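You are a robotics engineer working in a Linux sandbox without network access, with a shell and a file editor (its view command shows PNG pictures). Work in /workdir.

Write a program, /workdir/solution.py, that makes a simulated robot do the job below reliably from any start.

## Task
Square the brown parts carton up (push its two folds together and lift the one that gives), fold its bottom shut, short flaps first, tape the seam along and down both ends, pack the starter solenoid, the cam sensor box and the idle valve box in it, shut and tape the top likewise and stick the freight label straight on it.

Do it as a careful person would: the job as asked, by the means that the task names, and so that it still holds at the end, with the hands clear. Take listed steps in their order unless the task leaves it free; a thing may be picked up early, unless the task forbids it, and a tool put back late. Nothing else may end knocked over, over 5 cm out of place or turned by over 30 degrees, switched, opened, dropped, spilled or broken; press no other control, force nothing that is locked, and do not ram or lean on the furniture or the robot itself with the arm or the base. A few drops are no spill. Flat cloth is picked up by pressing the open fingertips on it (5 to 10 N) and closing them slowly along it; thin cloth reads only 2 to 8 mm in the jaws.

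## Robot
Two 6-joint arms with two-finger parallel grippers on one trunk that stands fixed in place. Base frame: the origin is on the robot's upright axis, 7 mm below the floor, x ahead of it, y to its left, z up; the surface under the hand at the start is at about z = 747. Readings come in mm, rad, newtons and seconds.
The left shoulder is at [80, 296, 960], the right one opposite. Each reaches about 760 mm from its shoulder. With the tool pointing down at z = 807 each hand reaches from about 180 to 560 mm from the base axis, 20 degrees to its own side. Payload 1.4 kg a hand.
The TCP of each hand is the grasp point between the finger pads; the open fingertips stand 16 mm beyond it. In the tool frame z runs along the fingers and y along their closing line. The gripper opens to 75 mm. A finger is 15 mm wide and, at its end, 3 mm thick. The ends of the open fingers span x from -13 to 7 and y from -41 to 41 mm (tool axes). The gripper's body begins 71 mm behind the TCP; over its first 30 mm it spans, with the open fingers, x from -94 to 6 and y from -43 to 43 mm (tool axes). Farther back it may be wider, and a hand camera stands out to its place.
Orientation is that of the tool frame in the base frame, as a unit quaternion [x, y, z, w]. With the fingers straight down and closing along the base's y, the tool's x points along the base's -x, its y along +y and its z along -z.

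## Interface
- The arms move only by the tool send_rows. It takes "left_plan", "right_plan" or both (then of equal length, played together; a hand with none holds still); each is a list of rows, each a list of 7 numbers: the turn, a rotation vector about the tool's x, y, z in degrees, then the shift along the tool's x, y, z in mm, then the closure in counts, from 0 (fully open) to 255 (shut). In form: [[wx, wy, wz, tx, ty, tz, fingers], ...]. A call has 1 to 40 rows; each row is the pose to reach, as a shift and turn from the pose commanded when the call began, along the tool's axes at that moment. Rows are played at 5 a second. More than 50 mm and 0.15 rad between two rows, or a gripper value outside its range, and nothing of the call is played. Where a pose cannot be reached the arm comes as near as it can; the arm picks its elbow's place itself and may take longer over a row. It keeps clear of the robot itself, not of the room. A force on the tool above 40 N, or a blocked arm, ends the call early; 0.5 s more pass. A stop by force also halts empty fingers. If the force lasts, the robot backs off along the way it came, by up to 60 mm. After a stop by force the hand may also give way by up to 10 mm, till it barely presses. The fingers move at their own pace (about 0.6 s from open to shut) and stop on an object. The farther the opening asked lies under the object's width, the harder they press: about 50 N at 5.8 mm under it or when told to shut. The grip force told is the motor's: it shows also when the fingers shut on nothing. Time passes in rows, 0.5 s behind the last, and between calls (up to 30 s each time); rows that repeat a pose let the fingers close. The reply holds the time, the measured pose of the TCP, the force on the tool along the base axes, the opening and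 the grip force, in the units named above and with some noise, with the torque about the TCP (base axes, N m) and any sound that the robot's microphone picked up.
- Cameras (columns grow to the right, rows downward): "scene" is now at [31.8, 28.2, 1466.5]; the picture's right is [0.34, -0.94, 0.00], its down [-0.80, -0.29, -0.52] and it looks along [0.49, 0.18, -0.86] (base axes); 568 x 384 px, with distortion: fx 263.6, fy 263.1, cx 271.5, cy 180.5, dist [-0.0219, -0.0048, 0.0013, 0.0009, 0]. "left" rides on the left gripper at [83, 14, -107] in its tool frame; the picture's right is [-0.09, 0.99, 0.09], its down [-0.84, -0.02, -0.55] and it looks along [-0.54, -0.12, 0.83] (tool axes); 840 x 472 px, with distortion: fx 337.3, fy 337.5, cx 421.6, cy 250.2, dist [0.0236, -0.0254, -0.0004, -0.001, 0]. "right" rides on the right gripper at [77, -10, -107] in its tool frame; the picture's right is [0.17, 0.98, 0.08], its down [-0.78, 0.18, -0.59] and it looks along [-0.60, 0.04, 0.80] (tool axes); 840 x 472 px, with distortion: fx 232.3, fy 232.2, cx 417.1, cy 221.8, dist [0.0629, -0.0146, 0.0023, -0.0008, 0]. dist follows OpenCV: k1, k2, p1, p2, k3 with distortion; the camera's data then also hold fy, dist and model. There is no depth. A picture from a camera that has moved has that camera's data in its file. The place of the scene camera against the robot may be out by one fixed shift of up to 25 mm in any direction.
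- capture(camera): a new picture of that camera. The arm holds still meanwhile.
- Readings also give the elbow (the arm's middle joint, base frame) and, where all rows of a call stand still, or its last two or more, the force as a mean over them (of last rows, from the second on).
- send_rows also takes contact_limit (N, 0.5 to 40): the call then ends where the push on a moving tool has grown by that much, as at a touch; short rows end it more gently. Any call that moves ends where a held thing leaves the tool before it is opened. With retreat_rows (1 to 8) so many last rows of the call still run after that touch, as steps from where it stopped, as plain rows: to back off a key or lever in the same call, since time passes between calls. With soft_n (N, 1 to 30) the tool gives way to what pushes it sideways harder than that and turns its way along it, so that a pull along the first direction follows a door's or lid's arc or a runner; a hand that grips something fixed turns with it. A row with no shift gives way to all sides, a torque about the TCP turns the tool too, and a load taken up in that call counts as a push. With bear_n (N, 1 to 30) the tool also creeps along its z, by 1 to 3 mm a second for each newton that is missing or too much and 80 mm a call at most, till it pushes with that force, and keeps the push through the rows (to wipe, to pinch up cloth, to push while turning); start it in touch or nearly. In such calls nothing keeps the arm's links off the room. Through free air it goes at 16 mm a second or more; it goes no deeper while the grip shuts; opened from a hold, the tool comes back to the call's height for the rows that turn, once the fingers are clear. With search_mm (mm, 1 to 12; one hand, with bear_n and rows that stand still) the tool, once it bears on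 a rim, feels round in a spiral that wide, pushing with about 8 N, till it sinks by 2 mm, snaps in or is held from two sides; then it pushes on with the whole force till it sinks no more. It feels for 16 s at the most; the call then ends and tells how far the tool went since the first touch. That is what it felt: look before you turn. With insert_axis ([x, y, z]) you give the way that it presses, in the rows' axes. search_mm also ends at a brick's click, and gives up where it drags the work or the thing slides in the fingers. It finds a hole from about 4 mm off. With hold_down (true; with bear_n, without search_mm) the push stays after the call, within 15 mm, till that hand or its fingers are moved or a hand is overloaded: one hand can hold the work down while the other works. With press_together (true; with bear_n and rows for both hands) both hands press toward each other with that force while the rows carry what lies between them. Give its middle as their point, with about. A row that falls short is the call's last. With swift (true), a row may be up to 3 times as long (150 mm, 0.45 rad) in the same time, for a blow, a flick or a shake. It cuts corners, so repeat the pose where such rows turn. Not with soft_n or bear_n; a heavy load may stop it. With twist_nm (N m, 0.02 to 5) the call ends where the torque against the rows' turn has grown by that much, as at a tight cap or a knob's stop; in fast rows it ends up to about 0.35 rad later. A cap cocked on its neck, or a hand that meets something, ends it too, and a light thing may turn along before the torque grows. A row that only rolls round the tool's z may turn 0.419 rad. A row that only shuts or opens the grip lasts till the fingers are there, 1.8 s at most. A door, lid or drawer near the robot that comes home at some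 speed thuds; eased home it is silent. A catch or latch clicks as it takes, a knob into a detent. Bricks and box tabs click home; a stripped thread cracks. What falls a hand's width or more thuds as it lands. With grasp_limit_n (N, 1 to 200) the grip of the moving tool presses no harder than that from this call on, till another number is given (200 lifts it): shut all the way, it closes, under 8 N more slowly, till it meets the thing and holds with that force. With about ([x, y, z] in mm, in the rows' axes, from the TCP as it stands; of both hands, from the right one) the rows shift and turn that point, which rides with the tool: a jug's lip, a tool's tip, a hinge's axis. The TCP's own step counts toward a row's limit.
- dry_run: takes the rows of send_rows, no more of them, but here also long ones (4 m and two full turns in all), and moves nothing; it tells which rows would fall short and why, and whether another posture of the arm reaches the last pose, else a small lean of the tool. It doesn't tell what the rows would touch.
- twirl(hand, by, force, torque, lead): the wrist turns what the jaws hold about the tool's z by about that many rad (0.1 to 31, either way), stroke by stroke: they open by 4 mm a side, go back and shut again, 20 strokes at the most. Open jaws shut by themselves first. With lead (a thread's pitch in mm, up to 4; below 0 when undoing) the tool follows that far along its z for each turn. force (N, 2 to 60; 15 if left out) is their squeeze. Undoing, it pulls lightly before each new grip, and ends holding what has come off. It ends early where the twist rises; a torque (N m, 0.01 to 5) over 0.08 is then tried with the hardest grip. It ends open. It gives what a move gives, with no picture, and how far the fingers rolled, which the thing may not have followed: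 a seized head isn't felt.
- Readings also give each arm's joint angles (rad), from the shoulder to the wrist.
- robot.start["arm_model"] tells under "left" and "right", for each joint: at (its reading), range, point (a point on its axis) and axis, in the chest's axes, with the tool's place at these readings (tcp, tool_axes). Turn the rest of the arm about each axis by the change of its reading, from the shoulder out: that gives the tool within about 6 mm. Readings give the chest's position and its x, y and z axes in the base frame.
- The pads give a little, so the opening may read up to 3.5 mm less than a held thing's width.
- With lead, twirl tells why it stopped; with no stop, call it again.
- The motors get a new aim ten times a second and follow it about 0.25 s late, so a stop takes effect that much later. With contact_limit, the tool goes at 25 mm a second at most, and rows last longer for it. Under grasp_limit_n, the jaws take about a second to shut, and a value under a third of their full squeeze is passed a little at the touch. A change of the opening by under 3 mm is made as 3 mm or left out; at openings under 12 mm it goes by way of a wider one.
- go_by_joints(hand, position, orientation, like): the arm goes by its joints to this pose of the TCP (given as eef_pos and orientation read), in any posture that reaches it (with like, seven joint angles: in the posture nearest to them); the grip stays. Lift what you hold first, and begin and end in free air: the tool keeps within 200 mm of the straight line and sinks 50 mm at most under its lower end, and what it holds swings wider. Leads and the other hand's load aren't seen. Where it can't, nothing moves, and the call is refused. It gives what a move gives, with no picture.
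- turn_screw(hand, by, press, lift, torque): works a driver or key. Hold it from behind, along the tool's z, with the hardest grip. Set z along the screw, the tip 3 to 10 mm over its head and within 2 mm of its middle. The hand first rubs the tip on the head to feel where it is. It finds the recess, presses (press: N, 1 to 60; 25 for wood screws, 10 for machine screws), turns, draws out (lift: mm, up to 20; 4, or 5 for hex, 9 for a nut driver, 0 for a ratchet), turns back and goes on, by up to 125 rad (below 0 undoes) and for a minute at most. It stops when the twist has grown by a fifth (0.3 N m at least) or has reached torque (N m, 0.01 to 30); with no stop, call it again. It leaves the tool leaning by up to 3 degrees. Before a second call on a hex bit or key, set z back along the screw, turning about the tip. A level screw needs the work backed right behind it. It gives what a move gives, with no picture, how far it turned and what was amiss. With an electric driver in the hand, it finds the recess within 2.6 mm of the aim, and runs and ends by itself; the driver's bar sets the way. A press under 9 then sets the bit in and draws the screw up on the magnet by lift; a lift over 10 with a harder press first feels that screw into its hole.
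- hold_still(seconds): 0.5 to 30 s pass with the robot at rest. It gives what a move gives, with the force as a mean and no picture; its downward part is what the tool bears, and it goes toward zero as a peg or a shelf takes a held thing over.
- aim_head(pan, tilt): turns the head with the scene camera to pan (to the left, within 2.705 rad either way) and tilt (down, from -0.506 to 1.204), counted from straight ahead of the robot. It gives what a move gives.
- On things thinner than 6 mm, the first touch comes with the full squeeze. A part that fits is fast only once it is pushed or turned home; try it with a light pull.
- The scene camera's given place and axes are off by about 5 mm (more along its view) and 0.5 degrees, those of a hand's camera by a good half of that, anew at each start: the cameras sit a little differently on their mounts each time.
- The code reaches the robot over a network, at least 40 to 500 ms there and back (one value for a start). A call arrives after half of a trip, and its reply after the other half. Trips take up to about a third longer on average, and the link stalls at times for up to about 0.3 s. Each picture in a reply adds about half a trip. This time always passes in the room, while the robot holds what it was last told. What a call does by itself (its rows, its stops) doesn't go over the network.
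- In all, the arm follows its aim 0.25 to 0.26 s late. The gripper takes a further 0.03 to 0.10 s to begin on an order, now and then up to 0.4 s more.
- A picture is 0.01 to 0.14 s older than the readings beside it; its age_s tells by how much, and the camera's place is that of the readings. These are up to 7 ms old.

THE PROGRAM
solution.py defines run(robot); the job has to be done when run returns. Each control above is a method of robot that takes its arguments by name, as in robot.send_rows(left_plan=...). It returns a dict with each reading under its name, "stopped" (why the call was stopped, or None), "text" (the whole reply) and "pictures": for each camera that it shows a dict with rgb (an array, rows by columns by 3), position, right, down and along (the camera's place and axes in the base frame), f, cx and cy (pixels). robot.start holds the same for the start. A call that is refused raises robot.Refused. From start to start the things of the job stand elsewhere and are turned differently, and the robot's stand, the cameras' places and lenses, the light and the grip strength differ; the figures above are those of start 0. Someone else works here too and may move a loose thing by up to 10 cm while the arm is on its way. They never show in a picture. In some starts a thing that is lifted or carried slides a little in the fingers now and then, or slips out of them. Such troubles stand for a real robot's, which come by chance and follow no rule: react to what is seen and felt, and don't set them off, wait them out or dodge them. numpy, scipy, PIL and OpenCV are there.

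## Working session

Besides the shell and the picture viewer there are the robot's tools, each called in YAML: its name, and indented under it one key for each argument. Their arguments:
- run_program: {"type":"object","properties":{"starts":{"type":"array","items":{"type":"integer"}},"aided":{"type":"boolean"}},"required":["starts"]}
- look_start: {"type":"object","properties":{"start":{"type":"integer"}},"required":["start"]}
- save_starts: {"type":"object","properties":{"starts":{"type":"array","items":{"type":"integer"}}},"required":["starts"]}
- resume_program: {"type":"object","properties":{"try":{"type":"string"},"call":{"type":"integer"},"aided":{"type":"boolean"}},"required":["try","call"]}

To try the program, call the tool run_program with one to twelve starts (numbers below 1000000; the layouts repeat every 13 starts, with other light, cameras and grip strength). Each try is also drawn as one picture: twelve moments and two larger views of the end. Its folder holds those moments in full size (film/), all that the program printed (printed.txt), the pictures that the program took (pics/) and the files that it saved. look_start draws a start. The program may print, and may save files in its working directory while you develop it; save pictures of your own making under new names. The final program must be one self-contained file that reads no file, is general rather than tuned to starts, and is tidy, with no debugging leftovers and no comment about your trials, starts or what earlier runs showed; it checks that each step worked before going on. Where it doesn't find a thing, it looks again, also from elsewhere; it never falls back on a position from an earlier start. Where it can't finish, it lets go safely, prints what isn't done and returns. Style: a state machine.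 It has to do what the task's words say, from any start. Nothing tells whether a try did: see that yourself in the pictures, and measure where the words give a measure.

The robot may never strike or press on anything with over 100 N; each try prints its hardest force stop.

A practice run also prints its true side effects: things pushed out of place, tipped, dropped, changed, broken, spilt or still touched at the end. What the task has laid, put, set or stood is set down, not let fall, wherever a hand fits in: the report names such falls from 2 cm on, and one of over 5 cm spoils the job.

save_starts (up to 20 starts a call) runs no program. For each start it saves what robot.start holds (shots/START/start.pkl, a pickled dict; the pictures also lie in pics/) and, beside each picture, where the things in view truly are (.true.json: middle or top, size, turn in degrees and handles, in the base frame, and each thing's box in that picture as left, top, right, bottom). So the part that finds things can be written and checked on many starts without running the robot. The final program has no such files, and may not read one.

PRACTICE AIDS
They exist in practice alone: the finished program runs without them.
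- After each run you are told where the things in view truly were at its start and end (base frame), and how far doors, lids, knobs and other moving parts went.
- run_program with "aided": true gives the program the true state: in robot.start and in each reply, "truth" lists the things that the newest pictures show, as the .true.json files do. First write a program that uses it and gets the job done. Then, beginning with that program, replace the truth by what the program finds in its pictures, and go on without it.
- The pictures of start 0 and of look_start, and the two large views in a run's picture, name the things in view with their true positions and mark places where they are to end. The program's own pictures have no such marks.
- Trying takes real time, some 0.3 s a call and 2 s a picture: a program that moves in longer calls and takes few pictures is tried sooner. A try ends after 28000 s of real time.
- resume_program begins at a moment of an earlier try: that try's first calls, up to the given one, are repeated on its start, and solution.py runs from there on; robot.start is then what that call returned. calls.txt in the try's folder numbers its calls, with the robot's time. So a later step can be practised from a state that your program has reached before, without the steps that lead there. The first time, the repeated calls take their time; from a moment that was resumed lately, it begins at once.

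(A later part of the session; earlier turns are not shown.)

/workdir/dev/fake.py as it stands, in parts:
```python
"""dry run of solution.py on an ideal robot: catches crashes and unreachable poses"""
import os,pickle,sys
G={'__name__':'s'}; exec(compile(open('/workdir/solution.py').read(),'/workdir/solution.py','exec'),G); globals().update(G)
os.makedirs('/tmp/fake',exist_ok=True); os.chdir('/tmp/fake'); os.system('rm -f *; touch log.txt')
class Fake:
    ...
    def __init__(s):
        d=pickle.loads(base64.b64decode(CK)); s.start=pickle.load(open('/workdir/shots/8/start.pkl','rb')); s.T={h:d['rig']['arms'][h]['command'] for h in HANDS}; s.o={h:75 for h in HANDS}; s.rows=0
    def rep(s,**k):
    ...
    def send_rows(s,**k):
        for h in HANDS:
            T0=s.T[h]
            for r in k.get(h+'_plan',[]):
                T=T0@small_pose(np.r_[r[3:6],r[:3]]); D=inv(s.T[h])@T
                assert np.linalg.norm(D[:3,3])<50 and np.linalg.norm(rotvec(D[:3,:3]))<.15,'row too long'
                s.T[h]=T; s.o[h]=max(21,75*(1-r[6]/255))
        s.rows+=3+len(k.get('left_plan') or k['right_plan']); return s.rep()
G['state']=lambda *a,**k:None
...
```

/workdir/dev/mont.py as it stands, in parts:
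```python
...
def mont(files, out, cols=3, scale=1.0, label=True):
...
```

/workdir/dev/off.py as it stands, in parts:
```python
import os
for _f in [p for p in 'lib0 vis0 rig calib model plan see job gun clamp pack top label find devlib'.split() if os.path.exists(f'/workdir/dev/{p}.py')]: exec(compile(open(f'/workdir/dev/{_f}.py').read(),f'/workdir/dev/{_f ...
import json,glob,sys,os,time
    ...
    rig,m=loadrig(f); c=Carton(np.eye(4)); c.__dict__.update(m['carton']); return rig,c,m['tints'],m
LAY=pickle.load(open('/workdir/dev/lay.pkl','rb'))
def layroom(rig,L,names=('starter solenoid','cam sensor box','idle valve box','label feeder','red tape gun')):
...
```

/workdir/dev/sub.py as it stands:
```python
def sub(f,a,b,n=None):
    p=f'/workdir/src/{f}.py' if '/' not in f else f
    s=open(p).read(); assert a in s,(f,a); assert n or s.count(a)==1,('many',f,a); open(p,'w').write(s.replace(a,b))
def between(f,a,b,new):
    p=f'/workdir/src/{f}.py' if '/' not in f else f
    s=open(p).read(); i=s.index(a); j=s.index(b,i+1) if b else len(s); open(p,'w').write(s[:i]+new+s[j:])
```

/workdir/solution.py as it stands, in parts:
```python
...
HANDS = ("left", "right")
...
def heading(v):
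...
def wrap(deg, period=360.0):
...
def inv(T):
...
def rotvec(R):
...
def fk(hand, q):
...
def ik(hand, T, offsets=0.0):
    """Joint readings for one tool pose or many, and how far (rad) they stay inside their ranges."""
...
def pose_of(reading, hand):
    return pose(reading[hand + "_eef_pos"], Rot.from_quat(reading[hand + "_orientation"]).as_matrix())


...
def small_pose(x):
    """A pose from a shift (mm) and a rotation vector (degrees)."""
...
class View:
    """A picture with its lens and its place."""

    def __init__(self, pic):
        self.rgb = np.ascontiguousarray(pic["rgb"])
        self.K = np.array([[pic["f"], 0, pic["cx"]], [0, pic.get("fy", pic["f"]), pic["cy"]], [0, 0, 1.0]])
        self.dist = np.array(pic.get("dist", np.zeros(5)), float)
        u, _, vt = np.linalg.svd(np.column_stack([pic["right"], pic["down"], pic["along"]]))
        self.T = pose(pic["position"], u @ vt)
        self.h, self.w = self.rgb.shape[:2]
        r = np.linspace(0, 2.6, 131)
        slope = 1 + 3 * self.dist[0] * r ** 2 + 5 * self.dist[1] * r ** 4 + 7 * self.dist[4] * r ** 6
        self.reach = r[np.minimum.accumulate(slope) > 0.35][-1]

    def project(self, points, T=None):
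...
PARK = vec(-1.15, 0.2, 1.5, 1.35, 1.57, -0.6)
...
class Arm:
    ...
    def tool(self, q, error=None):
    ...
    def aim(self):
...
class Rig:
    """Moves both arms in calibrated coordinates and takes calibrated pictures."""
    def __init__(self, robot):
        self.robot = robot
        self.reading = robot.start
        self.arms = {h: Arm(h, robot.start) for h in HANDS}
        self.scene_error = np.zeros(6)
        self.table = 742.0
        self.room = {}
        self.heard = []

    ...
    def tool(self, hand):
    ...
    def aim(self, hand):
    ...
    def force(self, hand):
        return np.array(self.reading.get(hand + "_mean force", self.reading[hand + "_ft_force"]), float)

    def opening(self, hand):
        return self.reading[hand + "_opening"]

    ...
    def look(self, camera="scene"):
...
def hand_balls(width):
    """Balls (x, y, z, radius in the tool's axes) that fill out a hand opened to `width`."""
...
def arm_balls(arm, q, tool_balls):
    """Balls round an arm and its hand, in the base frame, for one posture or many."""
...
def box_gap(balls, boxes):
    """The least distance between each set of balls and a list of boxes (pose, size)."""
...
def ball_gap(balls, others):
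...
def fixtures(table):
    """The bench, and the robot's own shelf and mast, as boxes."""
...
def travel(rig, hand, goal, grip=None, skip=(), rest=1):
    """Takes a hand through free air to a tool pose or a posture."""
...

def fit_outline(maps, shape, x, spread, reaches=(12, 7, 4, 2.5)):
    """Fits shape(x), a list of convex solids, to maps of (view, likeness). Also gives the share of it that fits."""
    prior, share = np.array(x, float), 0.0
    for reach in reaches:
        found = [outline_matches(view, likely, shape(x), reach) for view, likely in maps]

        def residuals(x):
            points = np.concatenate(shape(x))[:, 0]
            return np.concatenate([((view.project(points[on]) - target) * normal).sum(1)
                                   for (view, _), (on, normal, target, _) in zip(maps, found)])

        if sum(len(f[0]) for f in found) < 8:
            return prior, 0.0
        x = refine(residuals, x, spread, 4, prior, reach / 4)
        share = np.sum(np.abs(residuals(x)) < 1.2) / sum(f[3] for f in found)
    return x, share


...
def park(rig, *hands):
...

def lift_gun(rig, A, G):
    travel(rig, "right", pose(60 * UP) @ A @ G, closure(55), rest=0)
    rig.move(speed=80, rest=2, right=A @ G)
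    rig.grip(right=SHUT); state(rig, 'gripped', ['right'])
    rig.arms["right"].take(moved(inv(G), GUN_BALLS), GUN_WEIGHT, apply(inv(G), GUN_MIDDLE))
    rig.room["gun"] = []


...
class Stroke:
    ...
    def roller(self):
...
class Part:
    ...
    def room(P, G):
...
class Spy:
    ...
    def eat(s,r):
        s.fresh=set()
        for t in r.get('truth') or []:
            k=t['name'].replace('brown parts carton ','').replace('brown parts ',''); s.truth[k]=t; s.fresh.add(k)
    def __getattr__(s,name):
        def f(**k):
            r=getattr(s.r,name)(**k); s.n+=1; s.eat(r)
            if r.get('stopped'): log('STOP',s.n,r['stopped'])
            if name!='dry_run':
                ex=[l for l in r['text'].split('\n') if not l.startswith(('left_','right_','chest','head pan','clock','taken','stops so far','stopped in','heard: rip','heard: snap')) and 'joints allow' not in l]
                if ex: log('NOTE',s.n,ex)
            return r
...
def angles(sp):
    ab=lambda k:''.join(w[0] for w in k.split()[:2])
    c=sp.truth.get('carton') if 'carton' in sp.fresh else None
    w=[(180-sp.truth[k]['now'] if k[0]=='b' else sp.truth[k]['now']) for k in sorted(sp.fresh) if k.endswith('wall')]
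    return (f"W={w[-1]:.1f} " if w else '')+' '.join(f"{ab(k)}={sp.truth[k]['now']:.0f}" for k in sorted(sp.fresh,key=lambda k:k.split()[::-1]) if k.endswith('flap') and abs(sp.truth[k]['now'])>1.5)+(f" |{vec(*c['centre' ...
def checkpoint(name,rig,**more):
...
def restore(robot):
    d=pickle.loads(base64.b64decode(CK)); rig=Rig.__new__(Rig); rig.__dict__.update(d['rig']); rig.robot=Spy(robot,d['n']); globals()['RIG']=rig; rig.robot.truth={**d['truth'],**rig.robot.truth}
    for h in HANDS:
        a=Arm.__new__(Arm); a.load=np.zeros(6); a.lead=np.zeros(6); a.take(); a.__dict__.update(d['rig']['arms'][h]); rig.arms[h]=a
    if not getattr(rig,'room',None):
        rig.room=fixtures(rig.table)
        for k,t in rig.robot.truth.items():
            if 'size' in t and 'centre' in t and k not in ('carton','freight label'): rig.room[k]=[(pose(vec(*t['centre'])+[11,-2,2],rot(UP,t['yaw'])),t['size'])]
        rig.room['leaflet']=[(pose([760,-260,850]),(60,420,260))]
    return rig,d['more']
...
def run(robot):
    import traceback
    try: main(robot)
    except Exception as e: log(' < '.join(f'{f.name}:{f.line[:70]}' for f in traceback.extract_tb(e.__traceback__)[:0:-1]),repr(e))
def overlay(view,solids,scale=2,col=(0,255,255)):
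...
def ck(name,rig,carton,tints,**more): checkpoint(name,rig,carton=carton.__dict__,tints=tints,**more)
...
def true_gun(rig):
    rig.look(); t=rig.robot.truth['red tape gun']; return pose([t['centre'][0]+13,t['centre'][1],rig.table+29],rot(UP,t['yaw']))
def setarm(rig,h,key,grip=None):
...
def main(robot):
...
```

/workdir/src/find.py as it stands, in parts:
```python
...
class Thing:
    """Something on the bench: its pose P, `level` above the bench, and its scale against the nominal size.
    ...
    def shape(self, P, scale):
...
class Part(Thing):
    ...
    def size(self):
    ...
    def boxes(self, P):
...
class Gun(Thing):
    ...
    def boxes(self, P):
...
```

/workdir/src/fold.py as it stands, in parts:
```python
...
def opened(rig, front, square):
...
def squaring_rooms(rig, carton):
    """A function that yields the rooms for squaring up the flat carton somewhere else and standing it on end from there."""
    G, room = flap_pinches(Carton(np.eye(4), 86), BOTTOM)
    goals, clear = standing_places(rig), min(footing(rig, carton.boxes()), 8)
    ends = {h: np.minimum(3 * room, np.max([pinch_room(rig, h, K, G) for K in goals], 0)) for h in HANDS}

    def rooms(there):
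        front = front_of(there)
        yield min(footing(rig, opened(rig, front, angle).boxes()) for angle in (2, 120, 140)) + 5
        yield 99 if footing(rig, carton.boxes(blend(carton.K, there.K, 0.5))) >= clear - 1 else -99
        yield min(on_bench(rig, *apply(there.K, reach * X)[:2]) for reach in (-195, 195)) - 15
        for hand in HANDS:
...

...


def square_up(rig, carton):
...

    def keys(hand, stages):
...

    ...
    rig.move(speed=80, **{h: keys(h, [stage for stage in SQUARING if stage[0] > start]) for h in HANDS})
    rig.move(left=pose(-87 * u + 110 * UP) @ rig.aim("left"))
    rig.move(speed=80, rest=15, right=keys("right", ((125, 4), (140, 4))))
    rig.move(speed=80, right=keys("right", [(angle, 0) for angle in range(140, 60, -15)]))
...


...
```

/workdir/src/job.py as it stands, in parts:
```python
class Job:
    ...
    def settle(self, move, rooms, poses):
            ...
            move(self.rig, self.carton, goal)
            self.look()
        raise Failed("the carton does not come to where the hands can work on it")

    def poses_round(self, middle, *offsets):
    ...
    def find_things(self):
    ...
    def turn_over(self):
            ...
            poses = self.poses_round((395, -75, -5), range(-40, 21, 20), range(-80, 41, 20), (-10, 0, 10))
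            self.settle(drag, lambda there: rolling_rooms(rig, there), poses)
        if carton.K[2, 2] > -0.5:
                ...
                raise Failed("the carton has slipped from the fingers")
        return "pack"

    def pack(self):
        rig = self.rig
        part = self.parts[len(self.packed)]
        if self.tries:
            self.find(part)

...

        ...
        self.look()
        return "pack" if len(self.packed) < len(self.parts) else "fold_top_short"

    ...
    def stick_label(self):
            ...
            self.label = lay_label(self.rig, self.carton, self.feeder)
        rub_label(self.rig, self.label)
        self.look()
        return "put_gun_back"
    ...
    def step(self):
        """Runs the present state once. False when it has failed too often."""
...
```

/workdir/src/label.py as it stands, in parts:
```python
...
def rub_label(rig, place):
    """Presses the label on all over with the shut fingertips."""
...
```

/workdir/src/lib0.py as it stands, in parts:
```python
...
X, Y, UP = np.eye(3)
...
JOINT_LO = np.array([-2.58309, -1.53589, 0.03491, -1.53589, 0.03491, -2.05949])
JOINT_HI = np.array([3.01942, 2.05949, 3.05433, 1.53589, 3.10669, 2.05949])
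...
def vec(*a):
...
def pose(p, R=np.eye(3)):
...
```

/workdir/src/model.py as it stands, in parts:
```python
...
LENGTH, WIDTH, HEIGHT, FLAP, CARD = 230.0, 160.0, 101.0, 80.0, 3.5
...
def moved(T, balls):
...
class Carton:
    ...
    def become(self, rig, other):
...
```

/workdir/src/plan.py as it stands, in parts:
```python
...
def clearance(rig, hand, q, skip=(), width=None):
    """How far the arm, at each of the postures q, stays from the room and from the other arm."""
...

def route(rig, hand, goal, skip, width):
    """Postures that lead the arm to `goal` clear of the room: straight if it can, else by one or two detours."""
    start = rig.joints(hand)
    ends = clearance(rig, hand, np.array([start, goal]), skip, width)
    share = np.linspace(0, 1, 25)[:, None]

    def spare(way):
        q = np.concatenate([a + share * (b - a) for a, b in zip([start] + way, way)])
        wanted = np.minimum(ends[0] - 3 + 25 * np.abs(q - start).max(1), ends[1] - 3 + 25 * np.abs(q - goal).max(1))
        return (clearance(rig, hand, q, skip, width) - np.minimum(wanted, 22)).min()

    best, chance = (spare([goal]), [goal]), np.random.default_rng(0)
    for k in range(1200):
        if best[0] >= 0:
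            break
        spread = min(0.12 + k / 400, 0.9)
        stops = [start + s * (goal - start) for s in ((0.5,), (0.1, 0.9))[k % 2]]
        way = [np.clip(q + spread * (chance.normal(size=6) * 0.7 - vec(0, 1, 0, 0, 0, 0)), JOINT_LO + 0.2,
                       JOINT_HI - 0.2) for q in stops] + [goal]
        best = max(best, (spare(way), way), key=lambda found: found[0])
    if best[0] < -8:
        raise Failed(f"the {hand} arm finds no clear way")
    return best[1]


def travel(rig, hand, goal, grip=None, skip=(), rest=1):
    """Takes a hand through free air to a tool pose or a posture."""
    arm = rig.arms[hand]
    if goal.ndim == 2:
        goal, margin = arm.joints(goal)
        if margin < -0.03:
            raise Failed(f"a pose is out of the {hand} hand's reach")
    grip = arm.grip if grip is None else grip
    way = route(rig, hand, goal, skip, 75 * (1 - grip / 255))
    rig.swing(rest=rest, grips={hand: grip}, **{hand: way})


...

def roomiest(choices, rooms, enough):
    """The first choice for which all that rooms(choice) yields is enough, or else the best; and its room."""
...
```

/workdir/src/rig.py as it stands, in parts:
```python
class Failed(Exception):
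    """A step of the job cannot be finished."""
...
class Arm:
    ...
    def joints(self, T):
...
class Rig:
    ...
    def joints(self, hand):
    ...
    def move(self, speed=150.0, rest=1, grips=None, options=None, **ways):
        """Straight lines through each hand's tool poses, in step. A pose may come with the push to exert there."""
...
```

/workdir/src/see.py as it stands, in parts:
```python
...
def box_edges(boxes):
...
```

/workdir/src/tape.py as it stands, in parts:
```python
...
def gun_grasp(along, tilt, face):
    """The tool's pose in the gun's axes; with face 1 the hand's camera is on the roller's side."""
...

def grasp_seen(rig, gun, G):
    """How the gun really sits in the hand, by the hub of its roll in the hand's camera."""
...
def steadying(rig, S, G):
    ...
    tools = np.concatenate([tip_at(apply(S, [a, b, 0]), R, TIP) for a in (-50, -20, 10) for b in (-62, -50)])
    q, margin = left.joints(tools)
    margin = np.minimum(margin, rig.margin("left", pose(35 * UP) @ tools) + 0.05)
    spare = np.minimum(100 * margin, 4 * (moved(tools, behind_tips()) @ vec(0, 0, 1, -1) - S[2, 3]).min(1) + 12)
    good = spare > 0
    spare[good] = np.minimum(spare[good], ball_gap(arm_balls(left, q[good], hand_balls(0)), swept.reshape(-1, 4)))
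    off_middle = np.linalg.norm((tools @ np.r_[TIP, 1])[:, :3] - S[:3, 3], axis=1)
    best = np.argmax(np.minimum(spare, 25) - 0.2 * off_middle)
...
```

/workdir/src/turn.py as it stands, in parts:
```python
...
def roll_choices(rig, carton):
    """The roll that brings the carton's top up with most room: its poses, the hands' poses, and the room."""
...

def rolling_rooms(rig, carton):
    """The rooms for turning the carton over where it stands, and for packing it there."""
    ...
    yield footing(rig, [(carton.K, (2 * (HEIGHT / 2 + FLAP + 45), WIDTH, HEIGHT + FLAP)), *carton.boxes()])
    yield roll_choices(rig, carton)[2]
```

```bash
cd /workdir && python3 - <<'E'
exec(open('/workdir/dev/sub.py').read())
sub('job','''        part = self.parts[len(self.packed)]
''','''        if len(self.packed) == len(self.parts):
            return "fold_top_short"
        part = self.parts[len(self.packed)]
''')
sub('job','''return "pack" if len(self.packed) < len(self.parts) else "fold_top_short"''','return "pack"')
E
cat > dev/wrap.py <<'E'
import pickle, base64, io, sys, time, traceback, zlib
np.set_printoptions(precision=1,suppress=True,linewidth=170)
def log(*a,f='log.txt'):
    with open(f,'a') as o: print(*a,file=o)
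    if f=='log.txt': log(*a,f='moves.txt')
def I(a): return '['+' '.join(str(int(round(x))) for x in a)+']'
class Spy:
    def __init__(s,robot,n=0):
        s.r=robot; s.n=n; s.start=robot.start; s.Refused=robot.Refused; s.truth={}; s.fresh=set(); s.eat(robot.start)
    def eat(s,r):
        s.fresh=set()
        for t in r.get('truth') or []:
            k=t['name'].replace('brown parts carton ','').replace('brown parts ',''); s.truth[k]=t; s.fresh.add(k)
    def __getattr__(s,name):
        def f(**k):
            r=getattr(s.r,name)(**k); s.n+=1; s.eat(r)
            if r.get('stopped'): log('STOP',s.n,r['stopped'])
            ex=[l for l in r['text'].split('\n') if not l.startswith(('left_','right_','chest','head pan','clock','taken','stops so far','stopped in','heard: rip','heard: snap')) and 'joints allow' not in l]
            if ex: log('NOTE',s.n,ex)
            return r
        return f
def angles(sp):
    ab=lambda k:''.join(w[0] for w in k.split()[:2])
    c=sp.truth.get('carton') if 'carton' in sp.fresh else None
    w=[(180-sp.truth[k]['now'] if k[0]=='b' else sp.truth[k]['now']) for k in sorted(sp.fresh) if k.endswith('wall')]
    return (f"W={w[-1]:.0f} " if w else '')+' '.join(f"{ab(k)}={sp.truth[k]['now']:.0f}" for k in sorted(sp.fresh,key=lambda k:k.split()[::-1]) if k.endswith('flap') and abs(sp.truth[k]['now'])>1.5)+(f" |{I(c['centre'])} y{c['yaw']:.0f} t{c['tilt']}" if c else '')
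class Pk(pickle.Pickler):
    def persistent_id(s,o):
        if isinstance(o,Spy): return 'SPY'
        if isinstance(o,type) and issubclass(o,Exception): return 'Failed'
        if isinstance(o,type) and globals().get(o.__name__) is o: return o.__name__
        if isinstance(o,np.ndarray) and o.size>100000: return 'NONE'
class Uk(pickle.Unpickler):
    def persistent_load(s,k): return globals().get(k)
def dumps(o):
    b=io.BytesIO(); Pk(b).dump(o); return zlib.compress(b.getvalue())
def loads(b): return Uk(io.BytesIO(zlib.decompress(b))).load()
def checkpoint(job,tag='ck'): open(f'{tag}_{SPY.n:03d}.pkl','wb').write(dumps(dict(job=job,n=SPY.n,truth=SPY.truth)))
def around(owner,name):
    def deco(w):
        f=globals()[name] if owner is None else getattr(owner,name)
        g=lambda *a,**k:w(f,*a,**k)
        if owner is None: globals()[name]=g
        else: setattr(owner,name,g)
    return deco
def caller(n=2):
    return '<'.join([f.name for f in traceback.extract_stack()[::-1] if f.name not in ('<lambda>','_','caller','play','move','swing','grip','go','look','survey','work')][:n])
def P3(P): return I([*P[:2,3],heading(P[:3,0])])
@around(Rig,'play')
def _(f,rig,paths,*a,**k):
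    try: return f(rig,paths,*a,**k)
    finally: log(' ',SPY.n,caller(),*[f"{h[0]}{I(rig.tool(h)[:3,3])} d{I((rig.tool(h)-rig.aim(h))[:3,3])} r{I(np.degrees(rotvec(rig.tool(h)[:3,:3]@rig.aim(h)[:3,:3].T)))} F{I(rig.reading[h+'_ft_force'])} o{rig.opening(h):.1f}" for h in paths],*rig.heard,f='moves.txt')
@around(Rig,'look')
def _(f,rig,camera='scene'):
    v=f(rig,camera); rig.last_view=(camera,v.T); checkpoint(JOB,'v'); return v
SHARES=[]
@around(None,'fit_outline')
def _(f,*a,**k):
    r=f(*a,**k); SHARES.append(r[1]); return r
@around(Job,'look')
def _(f,job,*others):
    c=job.carton; K=c.K; del SHARES[:]; r='X'
    try: r=f(job,*others); return r
    finally:
        log(SPY.n,' seen',r,P3(c.K),'d',I([*(c.K-K)[:2,3],wrap(heading(c.K[:3,0])-heading(K[:3,0]))]),round(c.square),I(c.bottom if c.K[2,2]>-.5 else c.top),I(100*np.array(SHARES[-1-len(others):])),'|',angles(SPY)); checkpoint(job)
@around(Job,'step')
def _(f,job):
    log('==',SPY.n,job.state,job.tries,round(job.rig.reading['clock']),'s cpu',round(time.process_time())); checkpoint(job); return f(job)
def tinfo(t):
    x=SPY.truth.get({'gun':'red tape gun','feeder':'freight label'}.get(t.name,t.name)); return f"T{I([*x['centre'],x['yaw'],x['tilt']])}" if x else ''
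@around(Thing,'locate')
def _(f,t,*a):
    r=f(t,*a); log(SPY.n,' locate',t.name,r and P3(t.P),round(t.scale,2),round(float(t.plainness),2),tinfo(t)); return r
@around(Thing,'confirm')
def _(f,t,*a):
    P=t.P; del SHARES[:]
    try: return f(t,*a)
    finally: log(SPY.n,' confirm',t.name,P3(P),P3(t.P),round(t.scale,2),round(max(SHARES,default=0),2),tinfo(t))
@around(None,'grasp_seen')
def _(f,rig,t,G):
    r=f(rig,t,G); log(SPY.n,' grasp',r[:3,3]-G[:3,3],np.degrees(rotvec(r[:3,:3]@G[:3,:3].T)),SHARES[-1:] and round(SHARES[-1],2)); return r
@around(None,'roomiest')
def _(f,*a):
    r=f(*a)
    if 'standing' not in caller(3): log(SPY.n,' place',caller(1),P3(r[0]) if r[0].ndim==2 else I(r[0]),round(r[1]))
    return r
@around(Stroke,'go')
def _(f,s,*keys):
    r=f(s,*keys); log('    roller',I(keys[-1]),I(s.roller()),f='moves.txt'); return r
def _trace(name):
    @around(None,name)
    def _(f,*a,**k):
        log(SPY.n,name,*[P3(x) if isinstance(x,np.ndarray) and x.shape==(4,4) else x for x in a[2:4] if isinstance(x,int) or isinstance(x,np.ndarray) and x.shape==(4,4)]); return f(*a,**k)
for _n in 'drag square_up carry bend tuck push_down move_gun tape roll_over restage put_in tow latch lay_label rub_label seek_all_over'.split(): _trace(_n)
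@around(Failed,'__init__')
def _(f,e,*a): f(e,*a); log('!!',SPY.n,*a,'@',caller(4))
def run(robot):
    global SPY,JOB
    if 'CK' in globals():
        d=loads(base64.b64decode(CK)); SPY=Spy(robot,d['n']); SPY.truth={**d['truth'],**SPY.truth}; JOB=d['job']; JOB.rig.robot=SPY; JOB.troubles=(Failed,robot.Refused); JOB.tries=0
    else: SPY=Spy(robot); JOB=Job(SPY)
    try:
        if 'main' in globals(): return main(JOB)
        if 'CK' in globals() and JOB.carton is not None: JOB.look()
        if 'UNTIL' in globals():
            JOB.TRIES=globals().get('TRIES',2)
            while JOB.state not in (UNTIL,'done') and JOB.step(): pass
        else: JOB.run()
    except Exception as e: log('CRASH',' < '.join(f'{f.name}:{f.line[:70]}' for f in traceback.extract_tb(e.__traceback__)[:0:-1] if f.name not in ('_','<lambda>')),repr(e))
    log('END',SPY.n,JOB.state,round(JOB.rig.reading['clock']),'s cpu',round(time.process_time())); checkpoint(JOB)
E
cat > mk <<'E'
#!/usr/bin/env python3
"""mk [final] [ck.pkl] [X=val ...] [extra.py]"""
import sys,base64
M='lib0 vis0 rig calib model plan see find fold tape turn pack top label job'.split()
s='\n\n'.join(open(f'/workdir/src/{m}.py').read().strip('\n')+'\n' for m in M)
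if 'final' not in sys.argv:
    s+='\n\n'+open('/workdir/dev/wrap.py').read()
    for a in sys.argv[1:]:
        if a.endswith('.pkl'): s+='CK=%r\n'%base64.b64encode(open(a,'rb').read()).decode()
        elif a.endswith('.py'): s+=open(a).read()
        else: k,v=a.split('='); s+=f'{k}={v if v.isdigit() else repr(v)}\n'
open('/workdir/solution.py','w').write(s); compile(s,'solution.py','exec')
E
chmod +x mk
cat > dev/pre.py <<'E'
import os,json,glob,sys,time
for _f in ['src/'+m for m in 'lib0 vis0 rig calib model plan see find fold tape turn pack top label job'.split()]: exec(compile(open(f'/workdir/{_f}.py').read(),f'/workdir/{_f}.py','exec'))
_w=open('/workdir/dev/wrap.py').read()
exec(compile(_w if 'WRAP' in globals() else _w.split("@around(Rig,'play')")[0],'/workdir/dev/wrap.py','exec'))
sys.path.insert(0,'/workdir/dev')
from mont import mont
LAY=pickle.load(open('/workdir/dev/lay.pkl','rb')); LS=[0,1,2,3,4,5,6,7,9,10,11,12]
def load(f):
    d=json.load(open(f[:-4]+'.json')); d['rgb']=cv2.imread(f)[...,::-1]; return View(d)
def loadsnap(f):
    v=View.__new__(View); v.__dict__.update(pickle.load(open(f[:-4]+'.pkl','rb'))); v.rgb=cv2.imread(f)[...,::-1].copy(); return v
def overlay(view,solids,scale=2,col=(0,255,255),im=None):
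    if im is None: im=cv2.resize(view.rgb[...,::-1],None,fx=scale,fy=scale,interpolation=cv2.INTER_CUBIC)
    for p in view.project(np.concatenate(solids)[:,0]): cv2.circle(im,tuple(np.round((p+.5)*scale-.5).astype(int).tolist()),0,col,-1)
    return im
def world(s):
    """job with things found from the data run 078"""
    d=pickle.load(open(f'/workdir/runs/078_start{s}/ck_cal.pkl','rb'))
    class R: start=pickle.load(open('/workdir/shots/8/start.pkl','rb')); Refused=KeyboardInterrupt
    job=Job(R); rig=job.rig
    for h in HANDS: rig.arms[h].__dict__.update(d['rig']['arms'][h])
    for k in ('reading','scene_error','table'): setattr(rig,k,d['rig'][k])
    rig.room=fixtures(rig.table)
    p=np.concatenate(pickle.load(open('/workdir/dev/inl.pkl','rb'))[s]); p=p[cKDTree(p).query_ball_point(p,35,return_length=True)>=5][:,:2]+rig.scene_error[:2]; rig.outline=cv2.convexHull(p.astype(np.float32))
    v=loadsnap(glob.glob(f'/workdir/runs/078_start{s}/s_*_m.png')[0]); rig.look=lambda camera='scene':v
    job.state=job.find_things(); del rig.look
    return job
def rundir(r,s=None): return sorted(glob.glob(f'/workdir/runs/{r:03d}_start{"*" if s is None else s}'))[0]
def at(r,s,n):
    """job and view at call n of a run"""
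    D=rundir(r,s); d=loads(open((glob.glob(f'{D}/v_{n:03d}.pkl')+glob.glob(f'{D}/ck_{n:03d}.pkl'))[0],'rb').read()); job=d['job']; job.truth=d['truth']; v=None
    if hasattr(job.rig,'last_view'):
        cam,T=job.rig.last_view; ns=sorted(int(f[-7:-4]) for f in glob.glob(f'{D}/v_*.pkl')); pics=sorted(glob.glob(f'{D}/pics/*.png'))
        v=load(pics[ns.index(n)-len(ns)]); v.T=T; job.rig.look=lambda camera='scene':v
    return job,job.rig,v
E
cat > dev/dry.py <<'E'
"""dry run on an ideal robot"""
WRAP=1
exec(open('/workdir/dev/pre.py').read())
class Fake:
    class Refused(Exception): pass
    def __init__(s,rig):
        s.rig=rig; s.start={}; s.o={h:75 for h in HANDS}; s.rows=0; s.g={h:0 for h in HANDS}
        for h,a in rig.arms.items(): a.command=fk(h,PARK[h]); a.lead=np.zeros(6); a.grip=0
        s.T={h:a.command for h,a in rig.arms.items()}; rig.reading=s.rep()
    def rep(s,**k):
        r=dict(stopped=None,text='heard: rip, snap',clock=s.rows/5); T={h:fk(h,ik(h,s.T[h])[0]-s.rig.arms[h].lead) for h in HANDS}
        for h in HANDS: r.update({h+'_eef_pos':T[h][:3,3],h+'_orientation':Rot.from_matrix(T[h][:3,:3]).as_quat(),h+'_ft_force':[0,0,0],h+'_opening':s.o[h]})
        return r
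    def send_rows(s,**k):
        B={}; rig=s.rig; who=caller(5)
        for h in HANDS:
            T0=s.T[h]; Q=[]
            for r in k.get(h+'_plan',[]):
                T=T0@small_pose(np.r_[r[3:6],r[:3]]); D=inv(s.T[h])@T
                assert np.linalg.norm(D[:3,3])<50 and np.linalg.norm(rotvec(D[:3,:3]))<.15,'row too long'
                s.T[h]=T; Q.append(ik(h,T)[0])
                if r[6]!=s.g[h]:
                    s.g[h]=r[6]; s.o[h]=max(75*(1-r[6]/255),2.6 if '<pinch' in who else 21.8 if 'lift_gun' in who else JOB.parts[len(JOB.packed)].size[1]-2 if 'fetch' in who else 0)
            a=rig.arms[h]; B[h]=arm_balls(a,np.array(Q or [ik(h,T0)[0]])-a.lead,np.vstack([hand_balls(s.o[h]),a.held]))
            if Q:
                for n,b in rig.room.items():
                    g=box_gap(B[h],b).min()
                    if g<1 and n not in ('carton','bench') and not (n=='gun' and '_gun' in who) and not (len(JOB.packed)<3 and n==JOB.parts[len(JOB.packed)].name and JOB.state=='pack'): log('## near',n,h,round(g),who)
        g=ball_gap(B['left'],B['right']).min()
        if g<20: log('## arms',round(g),who)
        s.rows+=3+len(k.get('left_plan') or k['right_plan']); return s.rep()
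class SPY: n=0; truth={}
def _relook(rig,c,*o): park(rig); c.become(rig,c); return 0
def _reach(rig,hand,T,grip): travel(rig,hand,T,grip,rest=0)
_pres=Thing.presence
for s in map(int,sys.argv[1:]):
    os.makedirs(f'/tmp/dry{s}',exist_ok=True); os.chdir(f'/tmp/dry{s}'); os.system('rm -f *'); Thing.presence=_pres
    JOB=world(s); SPY=JOB.rig.robot=Spy(Fake(JOB.rig)); JOB.TRIES=1
    relook=_relook; reach_for_carton=_reach; Thing.confirm=lambda *a:None; grasp_seen=lambda r,t,G:G; Thing.presence=lambda *a:0; Thing.map_in=lambda *a:(); Rig.look=lambda *a:None; Job.find=lambda *a:None; checkpoint=lambda *a:None
    label_seen=lambda r,c,p:p
    try: JOB.run()
    except Exception: traceback.print_exc()
    print(s,JOB.state,SPY.n,SPY.r.rows/5,'s'); sys.stdout.flush(); os.system("grep '^##\|^!!' log.txt | head -8")
E
time python3 dev/dry.py 0; cat /tmp/dry0/log.txt | tr '\n' ';'
```

```text
Trouble in standing the carton bottom up: the right arm finds no clear way.
Not done: standing the carton bottom up, folding the short bottom flaps, folding the long bottom flaps, taping the bottom, turning the carton over, packing the parts, folding the short top flaps, folding the long top flaps, taping the top, sticking the label on, putting the tape gun back.
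0 stand 14 47.4 s
!! 14 the right arm finds no clear way @ route<travel<_reach<pinch
0  locate leaflet [708 -76 -3] 1.0 0.17 ;0  locate gun [558 -395 -37] 1.0 0.77 ;0  locate feeder [553 244 -35] 1.0 0.87 ;0  locate idle valve box [444 293 -90] 0.89 0.69 ;0  locate cam sensor box [440 386 -139] 0.92 0.7 ;0  locate starter solenoid [336 259 -12] 1.02 0.8 ;== 0 square 0 0 s cpu 1;0  place settle [404 -82 -106] 11;0 drag [404 -82 -106];4  seen 0 [404 -82 -106] d [0 0 0] 2 [0 0 0 0] [] | ;4 square_up;14  seen 0 [425 -10 -106] d [0 0 0] 86 [0 0 0 0] [] | ;== 14 stand 0 47 s cpu 8;14 carry [440 -110 90] [440 -110 105];!! 14 the right arm finds no clear way @ route<travel<_reach<pinch;/workdir/dev/dry.py:43: SyntaxWarning: invalid escape sequence '\|'
  print(s,JOB.state,SPY.n,SPY.r.rows/5,'s'); sys.stdout.flush(); os.system("grep '^##\|^!!' log.txt | head -8")

real	0m17.096s
user	0m17.190s
sys	0m0.060s
```

```bash
cd /workdir && sed -i "s/grep '^##\\\\|^!!'/grep -E '^##|^!!'/" dev/dry.py && cat >> dev/wrap.py <<'E'
@around(None,'route')
def _(f,rig,hand,goal,skip,width):
    try: return f(rig,hand,goal,skip,width)
    except Failed:
        q=np.array([rig.joints(hand),goal]); names=[*rig.room,'arm']
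        log('   route',*q,{n:I(g) for n in names for g in [clearance(rig,hand,q,[m for m in names if m!=n],width)] if g.min()<25}); checkpoint(JOB,'route'); raise
E
python3 dev/dry.py 0 >/dev/null; tail -1 /tmp/dry0/log.txt
```

```text
   route [-1.1  0.2  1.5  1.3  1.6 -0.6] [ 1.3  0.9  1.1  0.9  2.1 -1.7] {'robot': '[112 20]', 'carton': '[312 16]'}
```

```bash
cd /workdir && python3 - <<'E'
exec(open('/workdir/dev/sub.py').read())
between('plan','def route(','def travel(','''def route(rig, hand, goal, skip, width):
    """Postures that lead the arm to `goal` clear of the room: straight if it can, else by one or two detours."""
    start, chance = rig.joints(hand), np.random.default_rng(0)
    ends = clearance(rig, hand, np.array([start, goal]), skip, width)

    def clear(q, berth):
        wanted = np.minimum(ends[0] - 3 + berth * np.abs(q - start).max(1), ends[1] - 3 + berth * np.abs(q - goal).max(1))
        return clearance(rig, hand, q, skip, width) >= np.minimum(wanted, berth)

    def free(a, b, berth):
        q = np.linspace(a, b, 8 + int(25 * np.abs(b - a).max()))
        return clear(q[3::5], berth).all() and clear(q, berth).all()

    def length(*way):
        return np.linalg.norm(np.diff([start, *way, goal], axis=0), axis=1).sum()

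    for berth, count in ((22, 150), (20, 500), (14, 500), (8, 800)):
        if free(start, goal, berth):
            return [goal]
        stops = start + chance.choice([0, 0.3, 0.5, 0.7, 1, 0, 1], (count, 1)) * (goal - start)
        stops += chance.uniform(0.1, 0.8, (count, 1)) * (0.6 * chance.normal(size=(count, 6)) - vec(0, 1, 0, 0, 0, 0))
        stops = np.clip(stops, JOINT_LO + 0.15, JOINT_HI - 0.15)
        firsts, lasts = [], []
        for q in sorted(stops[clear(stops, berth)], key=length):
            first, last = free(start, q, berth), free(q, goal, berth)
            if first and last:
                return [q]
            firsts, lasts = firsts + [q] * int(first), lasts + [q] * int(last)
        pairs = [(a, b) for a in firsts for b in lasts]
        for a, b in sorted((pairs[k] for k in chance.permutation(len(pairs))[:600]), key=lambda pair: length(*pair)):
            if free(a, b, berth):
                return [a, b, goal]
    raise Failed(f"the {hand} arm finds no clear way")


'''.replace('return [q]','return [q, goal]'))
E
time python3 dev/dry.py 0;  cat /tmp/dry0/log.txt | grep -v 'seen\|locate' | tr '\n' ';'
```

```text
The carton is packed, taped and labelled.
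0 done 308 913.0 s
## arms 15 send_rows<f<travel<down_the_near_end<tape
## arms 12 send_rows<f<down_the_near_end<tape<tape
## arms 13 send_rows<f<rub_label<stick_label<step
## arms -14 send_rows<f<rub_label<stick_label<step
## arms -21 send_rows<f<rub_label<stick_label<step
## arms -21 send_rows<f<rub_label<stick_label<step
## arms 10 send_rows<f<travel<park<_relook
== 0 square 0 0 s cpu 1;0  place settle [404 -82 -106] 11;0 drag [404 -82 -106];4 square_up;== 14 stand 0 47 s cpu 8;14 carry [440 -110 90] [440 -110 105];== 23 fold_bottom_short 0 75 s cpu 13;23 bend 1 0;31 tuck 0;38 bend 1 2;46 tuck 2;== 53 fold_bottom_long 0 155 s cpu 15;53  place settle [498 -105 143] 21;53 carry [498 -105 143];62 bend 1 1;70 bend 1 3;78 push_down 1 1;82 push_down 1 3;== 86 tape_bottom 0 251 s cpu 19;86  place gun_stand [430 -510 48] 22;86 move_gun [430 -510 48];93 tape 1;## arms 15 send_rows<f<travel<down_the_near_end<tape;## arms 12 send_rows<f<down_the_near_end<tape<tape;== 129 turn_over 0 368 s cpu 20;129  place settle [395 -75 175] 22;129 drag [395 -75 175];133 roll_over;== 141 pack 0 420 s cpu 23;141 put_in [1 0 0];== 151 pack 0 448 s cpu 25;151 restage [4 0 0];151  place restage [370 180 -139] 23;160 put_in [4 0 0];== 170 pack 0 500 s cpu 30;170 put_in [13 0 0];== 180 pack 0 528 s cpu 33;== 180 fold_top_short 0 528 s cpu 33;180  place settle [445 -105 -75] 25;180 tow [445 -105 -75];188 bend -1 0;196 push_down -1 0;200 bend -1 2;208 push_down -1 2;212 latch;== 225 fold_top_long 0 658 s cpu 40;225  place settle [498 -105 -37] 16;225 tow [498 -105 -37];233 bend -1 3;241 push_down -1 1;245 push_down -1 3;== 249 tape_top 0 730 s cpu 43;249 tape -1;== 285 stick_label 0 826 s cpu 44;285 lay_label;293 rub_label;## arms 13 send_rows<f<rub_label<stick_label<step;## arms -14 send_rows<f<rub_label<stick_label<step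;## arms -21 send_rows<f<rub_label<stick_label<step;## arms -21 send_rows<f<rub_label<stick_label<step;## arms 10 send_rows<f<travel<park<_relook;== 300 put_gun_back 0 894 s cpu 45;300 move_gun [558 -395 -37];
real	0m45.219s
user	0m44.148s
sys	0m1.230s
```

```bash
cd /workdir && python3 - <<'E'
exec(open('/workdir/dev/sub.py').read())
sub('job','''        rub_label(self.rig, self.label)
''','''        self.look()
        rub_label(self.rig, self.label)
''')
sub('tape','''    spare[good] = np.minimum(spare[good], ball_gap(arm_balls(left, q[good], hand_balls(0)), swept.reshape(-1, 4)))
''','''    for q, right in ((down, swept.reshape(-1, 4)), (above, swept[[0, -1]].reshape(-1, 4))):
        spare[good] = np.minimum(spare[good], ball_gap(arm_balls(left, q[good], hand_balls(0)), right))
''')
sub('tape','''    q, margin = left.joints(tools)
    margin = np.minimum(margin, rig.margin("left", pose(35 * UP) @ tools) + 0.05)
''','''    (down, margin), (above, margin_above) = left.joints(tools), left.joints(pose(35 * UP) @ tools)
    margin = np.minimum(margin, margin_above + 0.05)
''')
E
cp -r src /tmp/src_a; (python3 dev/dry.py 1; python3 dev/dry.py 2;python3 dev/dry.py 3;python3 dev/dry.py 4;python3 dev/dry.py 5;python3 dev/dry.py 6) > /tmp/d1.txt 2>&1 &
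(for s in 7 9 10 11 12 0; do python3 /workdir/dev/dry.py $s; done) > /tmp/d2.txt 2>&1; wait; cat /tmp/d1.txt /tmp/d2.txt | grep -v "^The carton\|^Not done"
```

```text
1 done 317 912.4 s
Trouble in taping the bottom: the tape gun is out of reach.
2 tape_bottom 86 247.6 s
!! 86 the tape gun is out of reach @ move_gun<tape<tape_bottom<step
Trouble in squaring the carton up: a pose is out of the left hand's reach.
3 square 15 46.8 s
!! 9 a pose is out of the left hand's reach @ square_up<square<step<run
## near feeder left -1 send_rows<f<back_off<withdraw<give_up
4 done 317 921.0 s
## arms 19 send_rows<f<down_the_near_end<tape<tape
5 done 308 896.2 s
6 done 299 884.8 s
Trouble in squaring the carton up: a pose is out of the left hand's reach.
7 square 15 44.2 s
## near robot right 0 send_rows<f<square_up<square<step
!! 9 a pose is out of the left hand's reach @ square_up<square<step<run
9 done 308 897.2 s
10 done 308 905.0 s
## arms 19 send_rows<f<down_the_near_end<tape<tape
11 done 293 862.6 s
Trouble in packing the parts: the cam sensor box is out of reach.
12 pack 151 442.8 s
!! 151 the cam sensor box is out of reach @ restage<pack<step<run
0 done 308 912.4 s
```

```bash
cd /workdir && python3 - <<'E'
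exec(open('/workdir/dev/sub.py').read())
sub('fold','''    rig.move(left=pose(-87 * u + 110 * UP) @ rig.aim("left"))
''','''    carton.become(rig, opened(rig, front, SQUARING[-1][0]))
    rig.move(rest=0, left=pose(25 * (UP - u)) @ rig.aim("left"))
    park(rig, "left")
''')
sub('turn','''    yield roll_choices(rig, carton)[2]''','''    for part in parts:
        yield box_gap(np.r_[part.P[:3, 3], 90][None], [(carton.K, (LENGTH, WIDTH, 400))])
    yield roll_choices(rig, carton)[2]''')
sub('turn','def rolling_rooms(rig, carton):','def rolling_rooms(rig, carton, parts):')
sub('job','rolling_rooms(rig, there)','rolling_rooms(rig, there, self.parts)')
E
cat > /tmp/c.py <<'E'
exec(open('/workdir/dev/pre.py').read())
park=lambda *a:None
j=world(2); rig=j.rig; g=j.gun; rig.room['carton']=[]; print(g.P[:3,3],heading(g.P[:3,0]),LAY[2]['red tape gun'],rig.table)
for face in (1,-1):
  for along in (-28,-40):
    o=[]
    for tilt in range(-50,51,10):
        G=gun_grasp(along,tilt,face); W=np.array([g.P@G,pose(40*UP)@g.P@G]); q,m=rig.arms['right'].joints(W)
        o.append(f"{tilt}:{I([100*m.min(),clearance(rig,'right',q,('gun','arm','bench'),50).min(),box_gap(moved(G,hand_balls(45)),g.boxes(np.eye(4))[1:])])}")
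    print(face,along,*o)
f=glob.glob('runs/078_start2/s_*_m.png')+glob.glob('runs/078_start2/s_*_r.png')
mont('/tmp/m.jpg',2,1.3,f) if 0 else os.system('python3 dev/mont.py /tmp/m.jpg 2 1.3 '+' '.join(f))
E
python3 /tmp/c.py
```

```text
[ 246.  -496.   779.3] 0.0 {'name': 'red tape gun', 'centre': [241.0, -475.0, 776.0], 'size': [307.0, 125.0, 58.0], 'yaw': 2.0, 'tilt': 0, 'foot_top_z': [747.0, 805.0], 'handles': [[148.0, -495.0, 776.0]], 'box': [-83, 178, -45, 252]} 750.2909721628746
1 -28 -50:[-57 47 -34] -40:[-44 29 -11] -30:[-31 11 -3] -20:[-19 -5 2] -10:[-7 -18 7] 0:[4 -30 10] 10:[15 -39 10] 20:[25 -40 9] 30:[35 -40 8] 40:[43 -40 6] 50:[45 -40 4]
1 -40 -50:[-55 35 -34] -40:[-41 17 -11] -30:[-28 -1 6] -20:[-15 -17 12] -10:[-3 -30 18] 0:[9 -39 22] 10:[20 -40 22] 20:[31 -40 21] 30:[41 -40 20] 40:[45 -40 18] 50:[48 -40 16]
-1 -28 -50:[22 17 -35] -40:[38 34 -35] -30:[53 38 -28] -20:[67 14 -21] -10:[80 -6 -15] 0:[80 -12 -9] 10:[69 -12 -6] 20:[59 -12 -4] 30:[50 -12 -1] 40:[44 -12 2] 50:[40 -18 3]
-1 -40 -50:[25 26 -35] -40:[41 43 -35] -30:[56 27 -28] -20:[69 6 -15] -10:[82 -7 -12] 0:[77 -12 -9] 10:[66 -12 -3] 20:[57 -12 3] 30:[49 -12 10] 40:[44 -12 14] 50:[41 -18 15]
```

View /tmp/m.jpg

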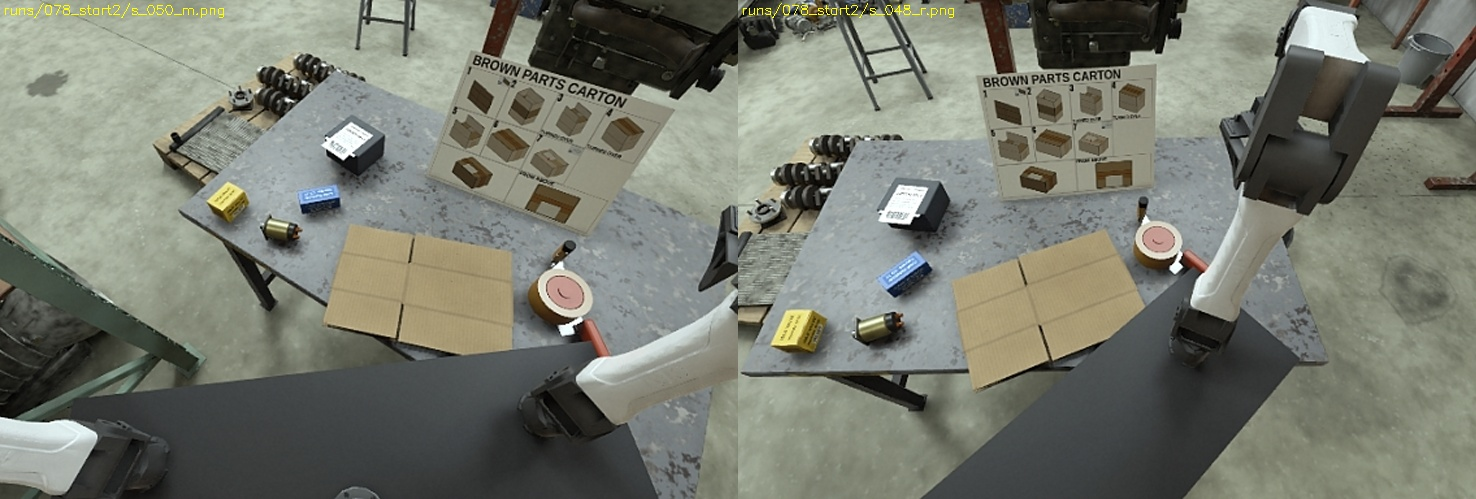

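```bash
cd /workdir && cat > /tmp/c.py <<'E'
exec(open('/workdir/dev/pre.py').read())
park=lambda *a:None
j=world(2); rig=j.rig; g=j.gun
v=loadsnap(glob.glob('runs/078_start2/s_*_m.png')[0])
im=overlay(v,g.shape(g.P,1)+box_edges(g.boxes(g.P)[2:])+box_edges(rig.room['robot'][:1]),5)[850:1500,1900:2500]
print(glob.glob('runs/078_start2/s_*png')); print(pickle.load(open('runs/078_start2/ck_cal.pkl','rb'))['truth'].get('red tape gun'),rig.scene_error)
for s in (2,15,28):
    for f in glob.glob(f'/workdir/shots/{s}/pics/*.true.json'):
        t=json.load(open(f)); t=t if isinstance(t,list) else t.get('things',t)
        print(s,[x['centre'] for x in t if 'gun' in x['name']])
cv2.imwrite('/tmp/a.png',im)
os.system('python3 dev/mont.py /tmp/m.jpg 2 1 '+' '.join(sorted(glob.glob('runs/078_start2/pics/*right.png'))[k] for k in (0,1,8,9)))
E
python3 /tmp/c.py; cat runs/078_start2/log.txt | cut -c1-200; ls runs/078_start2/film
```

```text
['runs/078_start2/s_003_raw.png', 'runs/078_start2/s_054_cam.png', 'runs/078_start2/s_058_red.png', 'runs/078_start2/s_050_m.png', 'runs/078_start2/s_056_idl.png', 'runs/078_start2/s_052_sta.png', 'runs/078_start2/s_048_r.png']
{'name': 'red tape gun', 'centre': [241.0, -475.0, 776.0], 'size': [307.0, 125.0, 58.0], 'yaw': 2.0, 'tilt': 0, 'foot_top_z': [747.0, 805.0], 'handles': [[148.0, -495.0, 776.0]]} [-6.1 -0.  -4.1 -0.3 -0.  -0.3]
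2 [[241.0, -475.0, 776.0]]
2 [[241.0, -475.0, 776.0]]
2 [[241.0, -475.0, 776.0]]
15 [[241.0, -475.0, 776.0]]
15 [[241.0, -475.0, 776.0]]
15 [[241.0, -475.0, 776.0]]
28 [[241.0, -475.0, 776.0]]
28 [[241.0, -475.0, 776.0]]
28 [[241.0, -475.0, 776.0]]
{'left': (10, 1.4), 'right': (10, 1.0)} 750.2909721628746 [-6.1 -0.  -4.1 -0.3 -0.  -0.3]
checkpoint cal 50
handiest left 25 [ 0.1  0.2 -1. ]
STOP 51 stopped in row 7 (left hand): the arm was blocked (forearm on something outside); the commanded pose is now the measured one
NOTE 51 ['the left forearm leant on something, up to 15 N']
handiest left 9 [ 0.3 -0.2 -0.9]
STOP 53 stopped in row 4 (left hand): the arm was blocked; the commanded pose is now the measured one
NOTE 53 ['the left forearm leant on something, up to 17 N']
handiest left 25 [ 0.4  0.2 -0.9]
handiest right 25 [ 0.  0. -1.]
STOP 59 stopped in row 13 (left hand): the arm was blocked (hand on something outside); the commanded pose is now the measured one
NOTE 59 ['the left forearm leant on something, up to 28 N']
00_0s.png
01_5s.png
02_14s.png
03_28s.png
04_42s.png
05_58s.png
06_65s.png
07_81s.png
08_90s.png
09_100s.png
10_108s.png
11_115s.png
```

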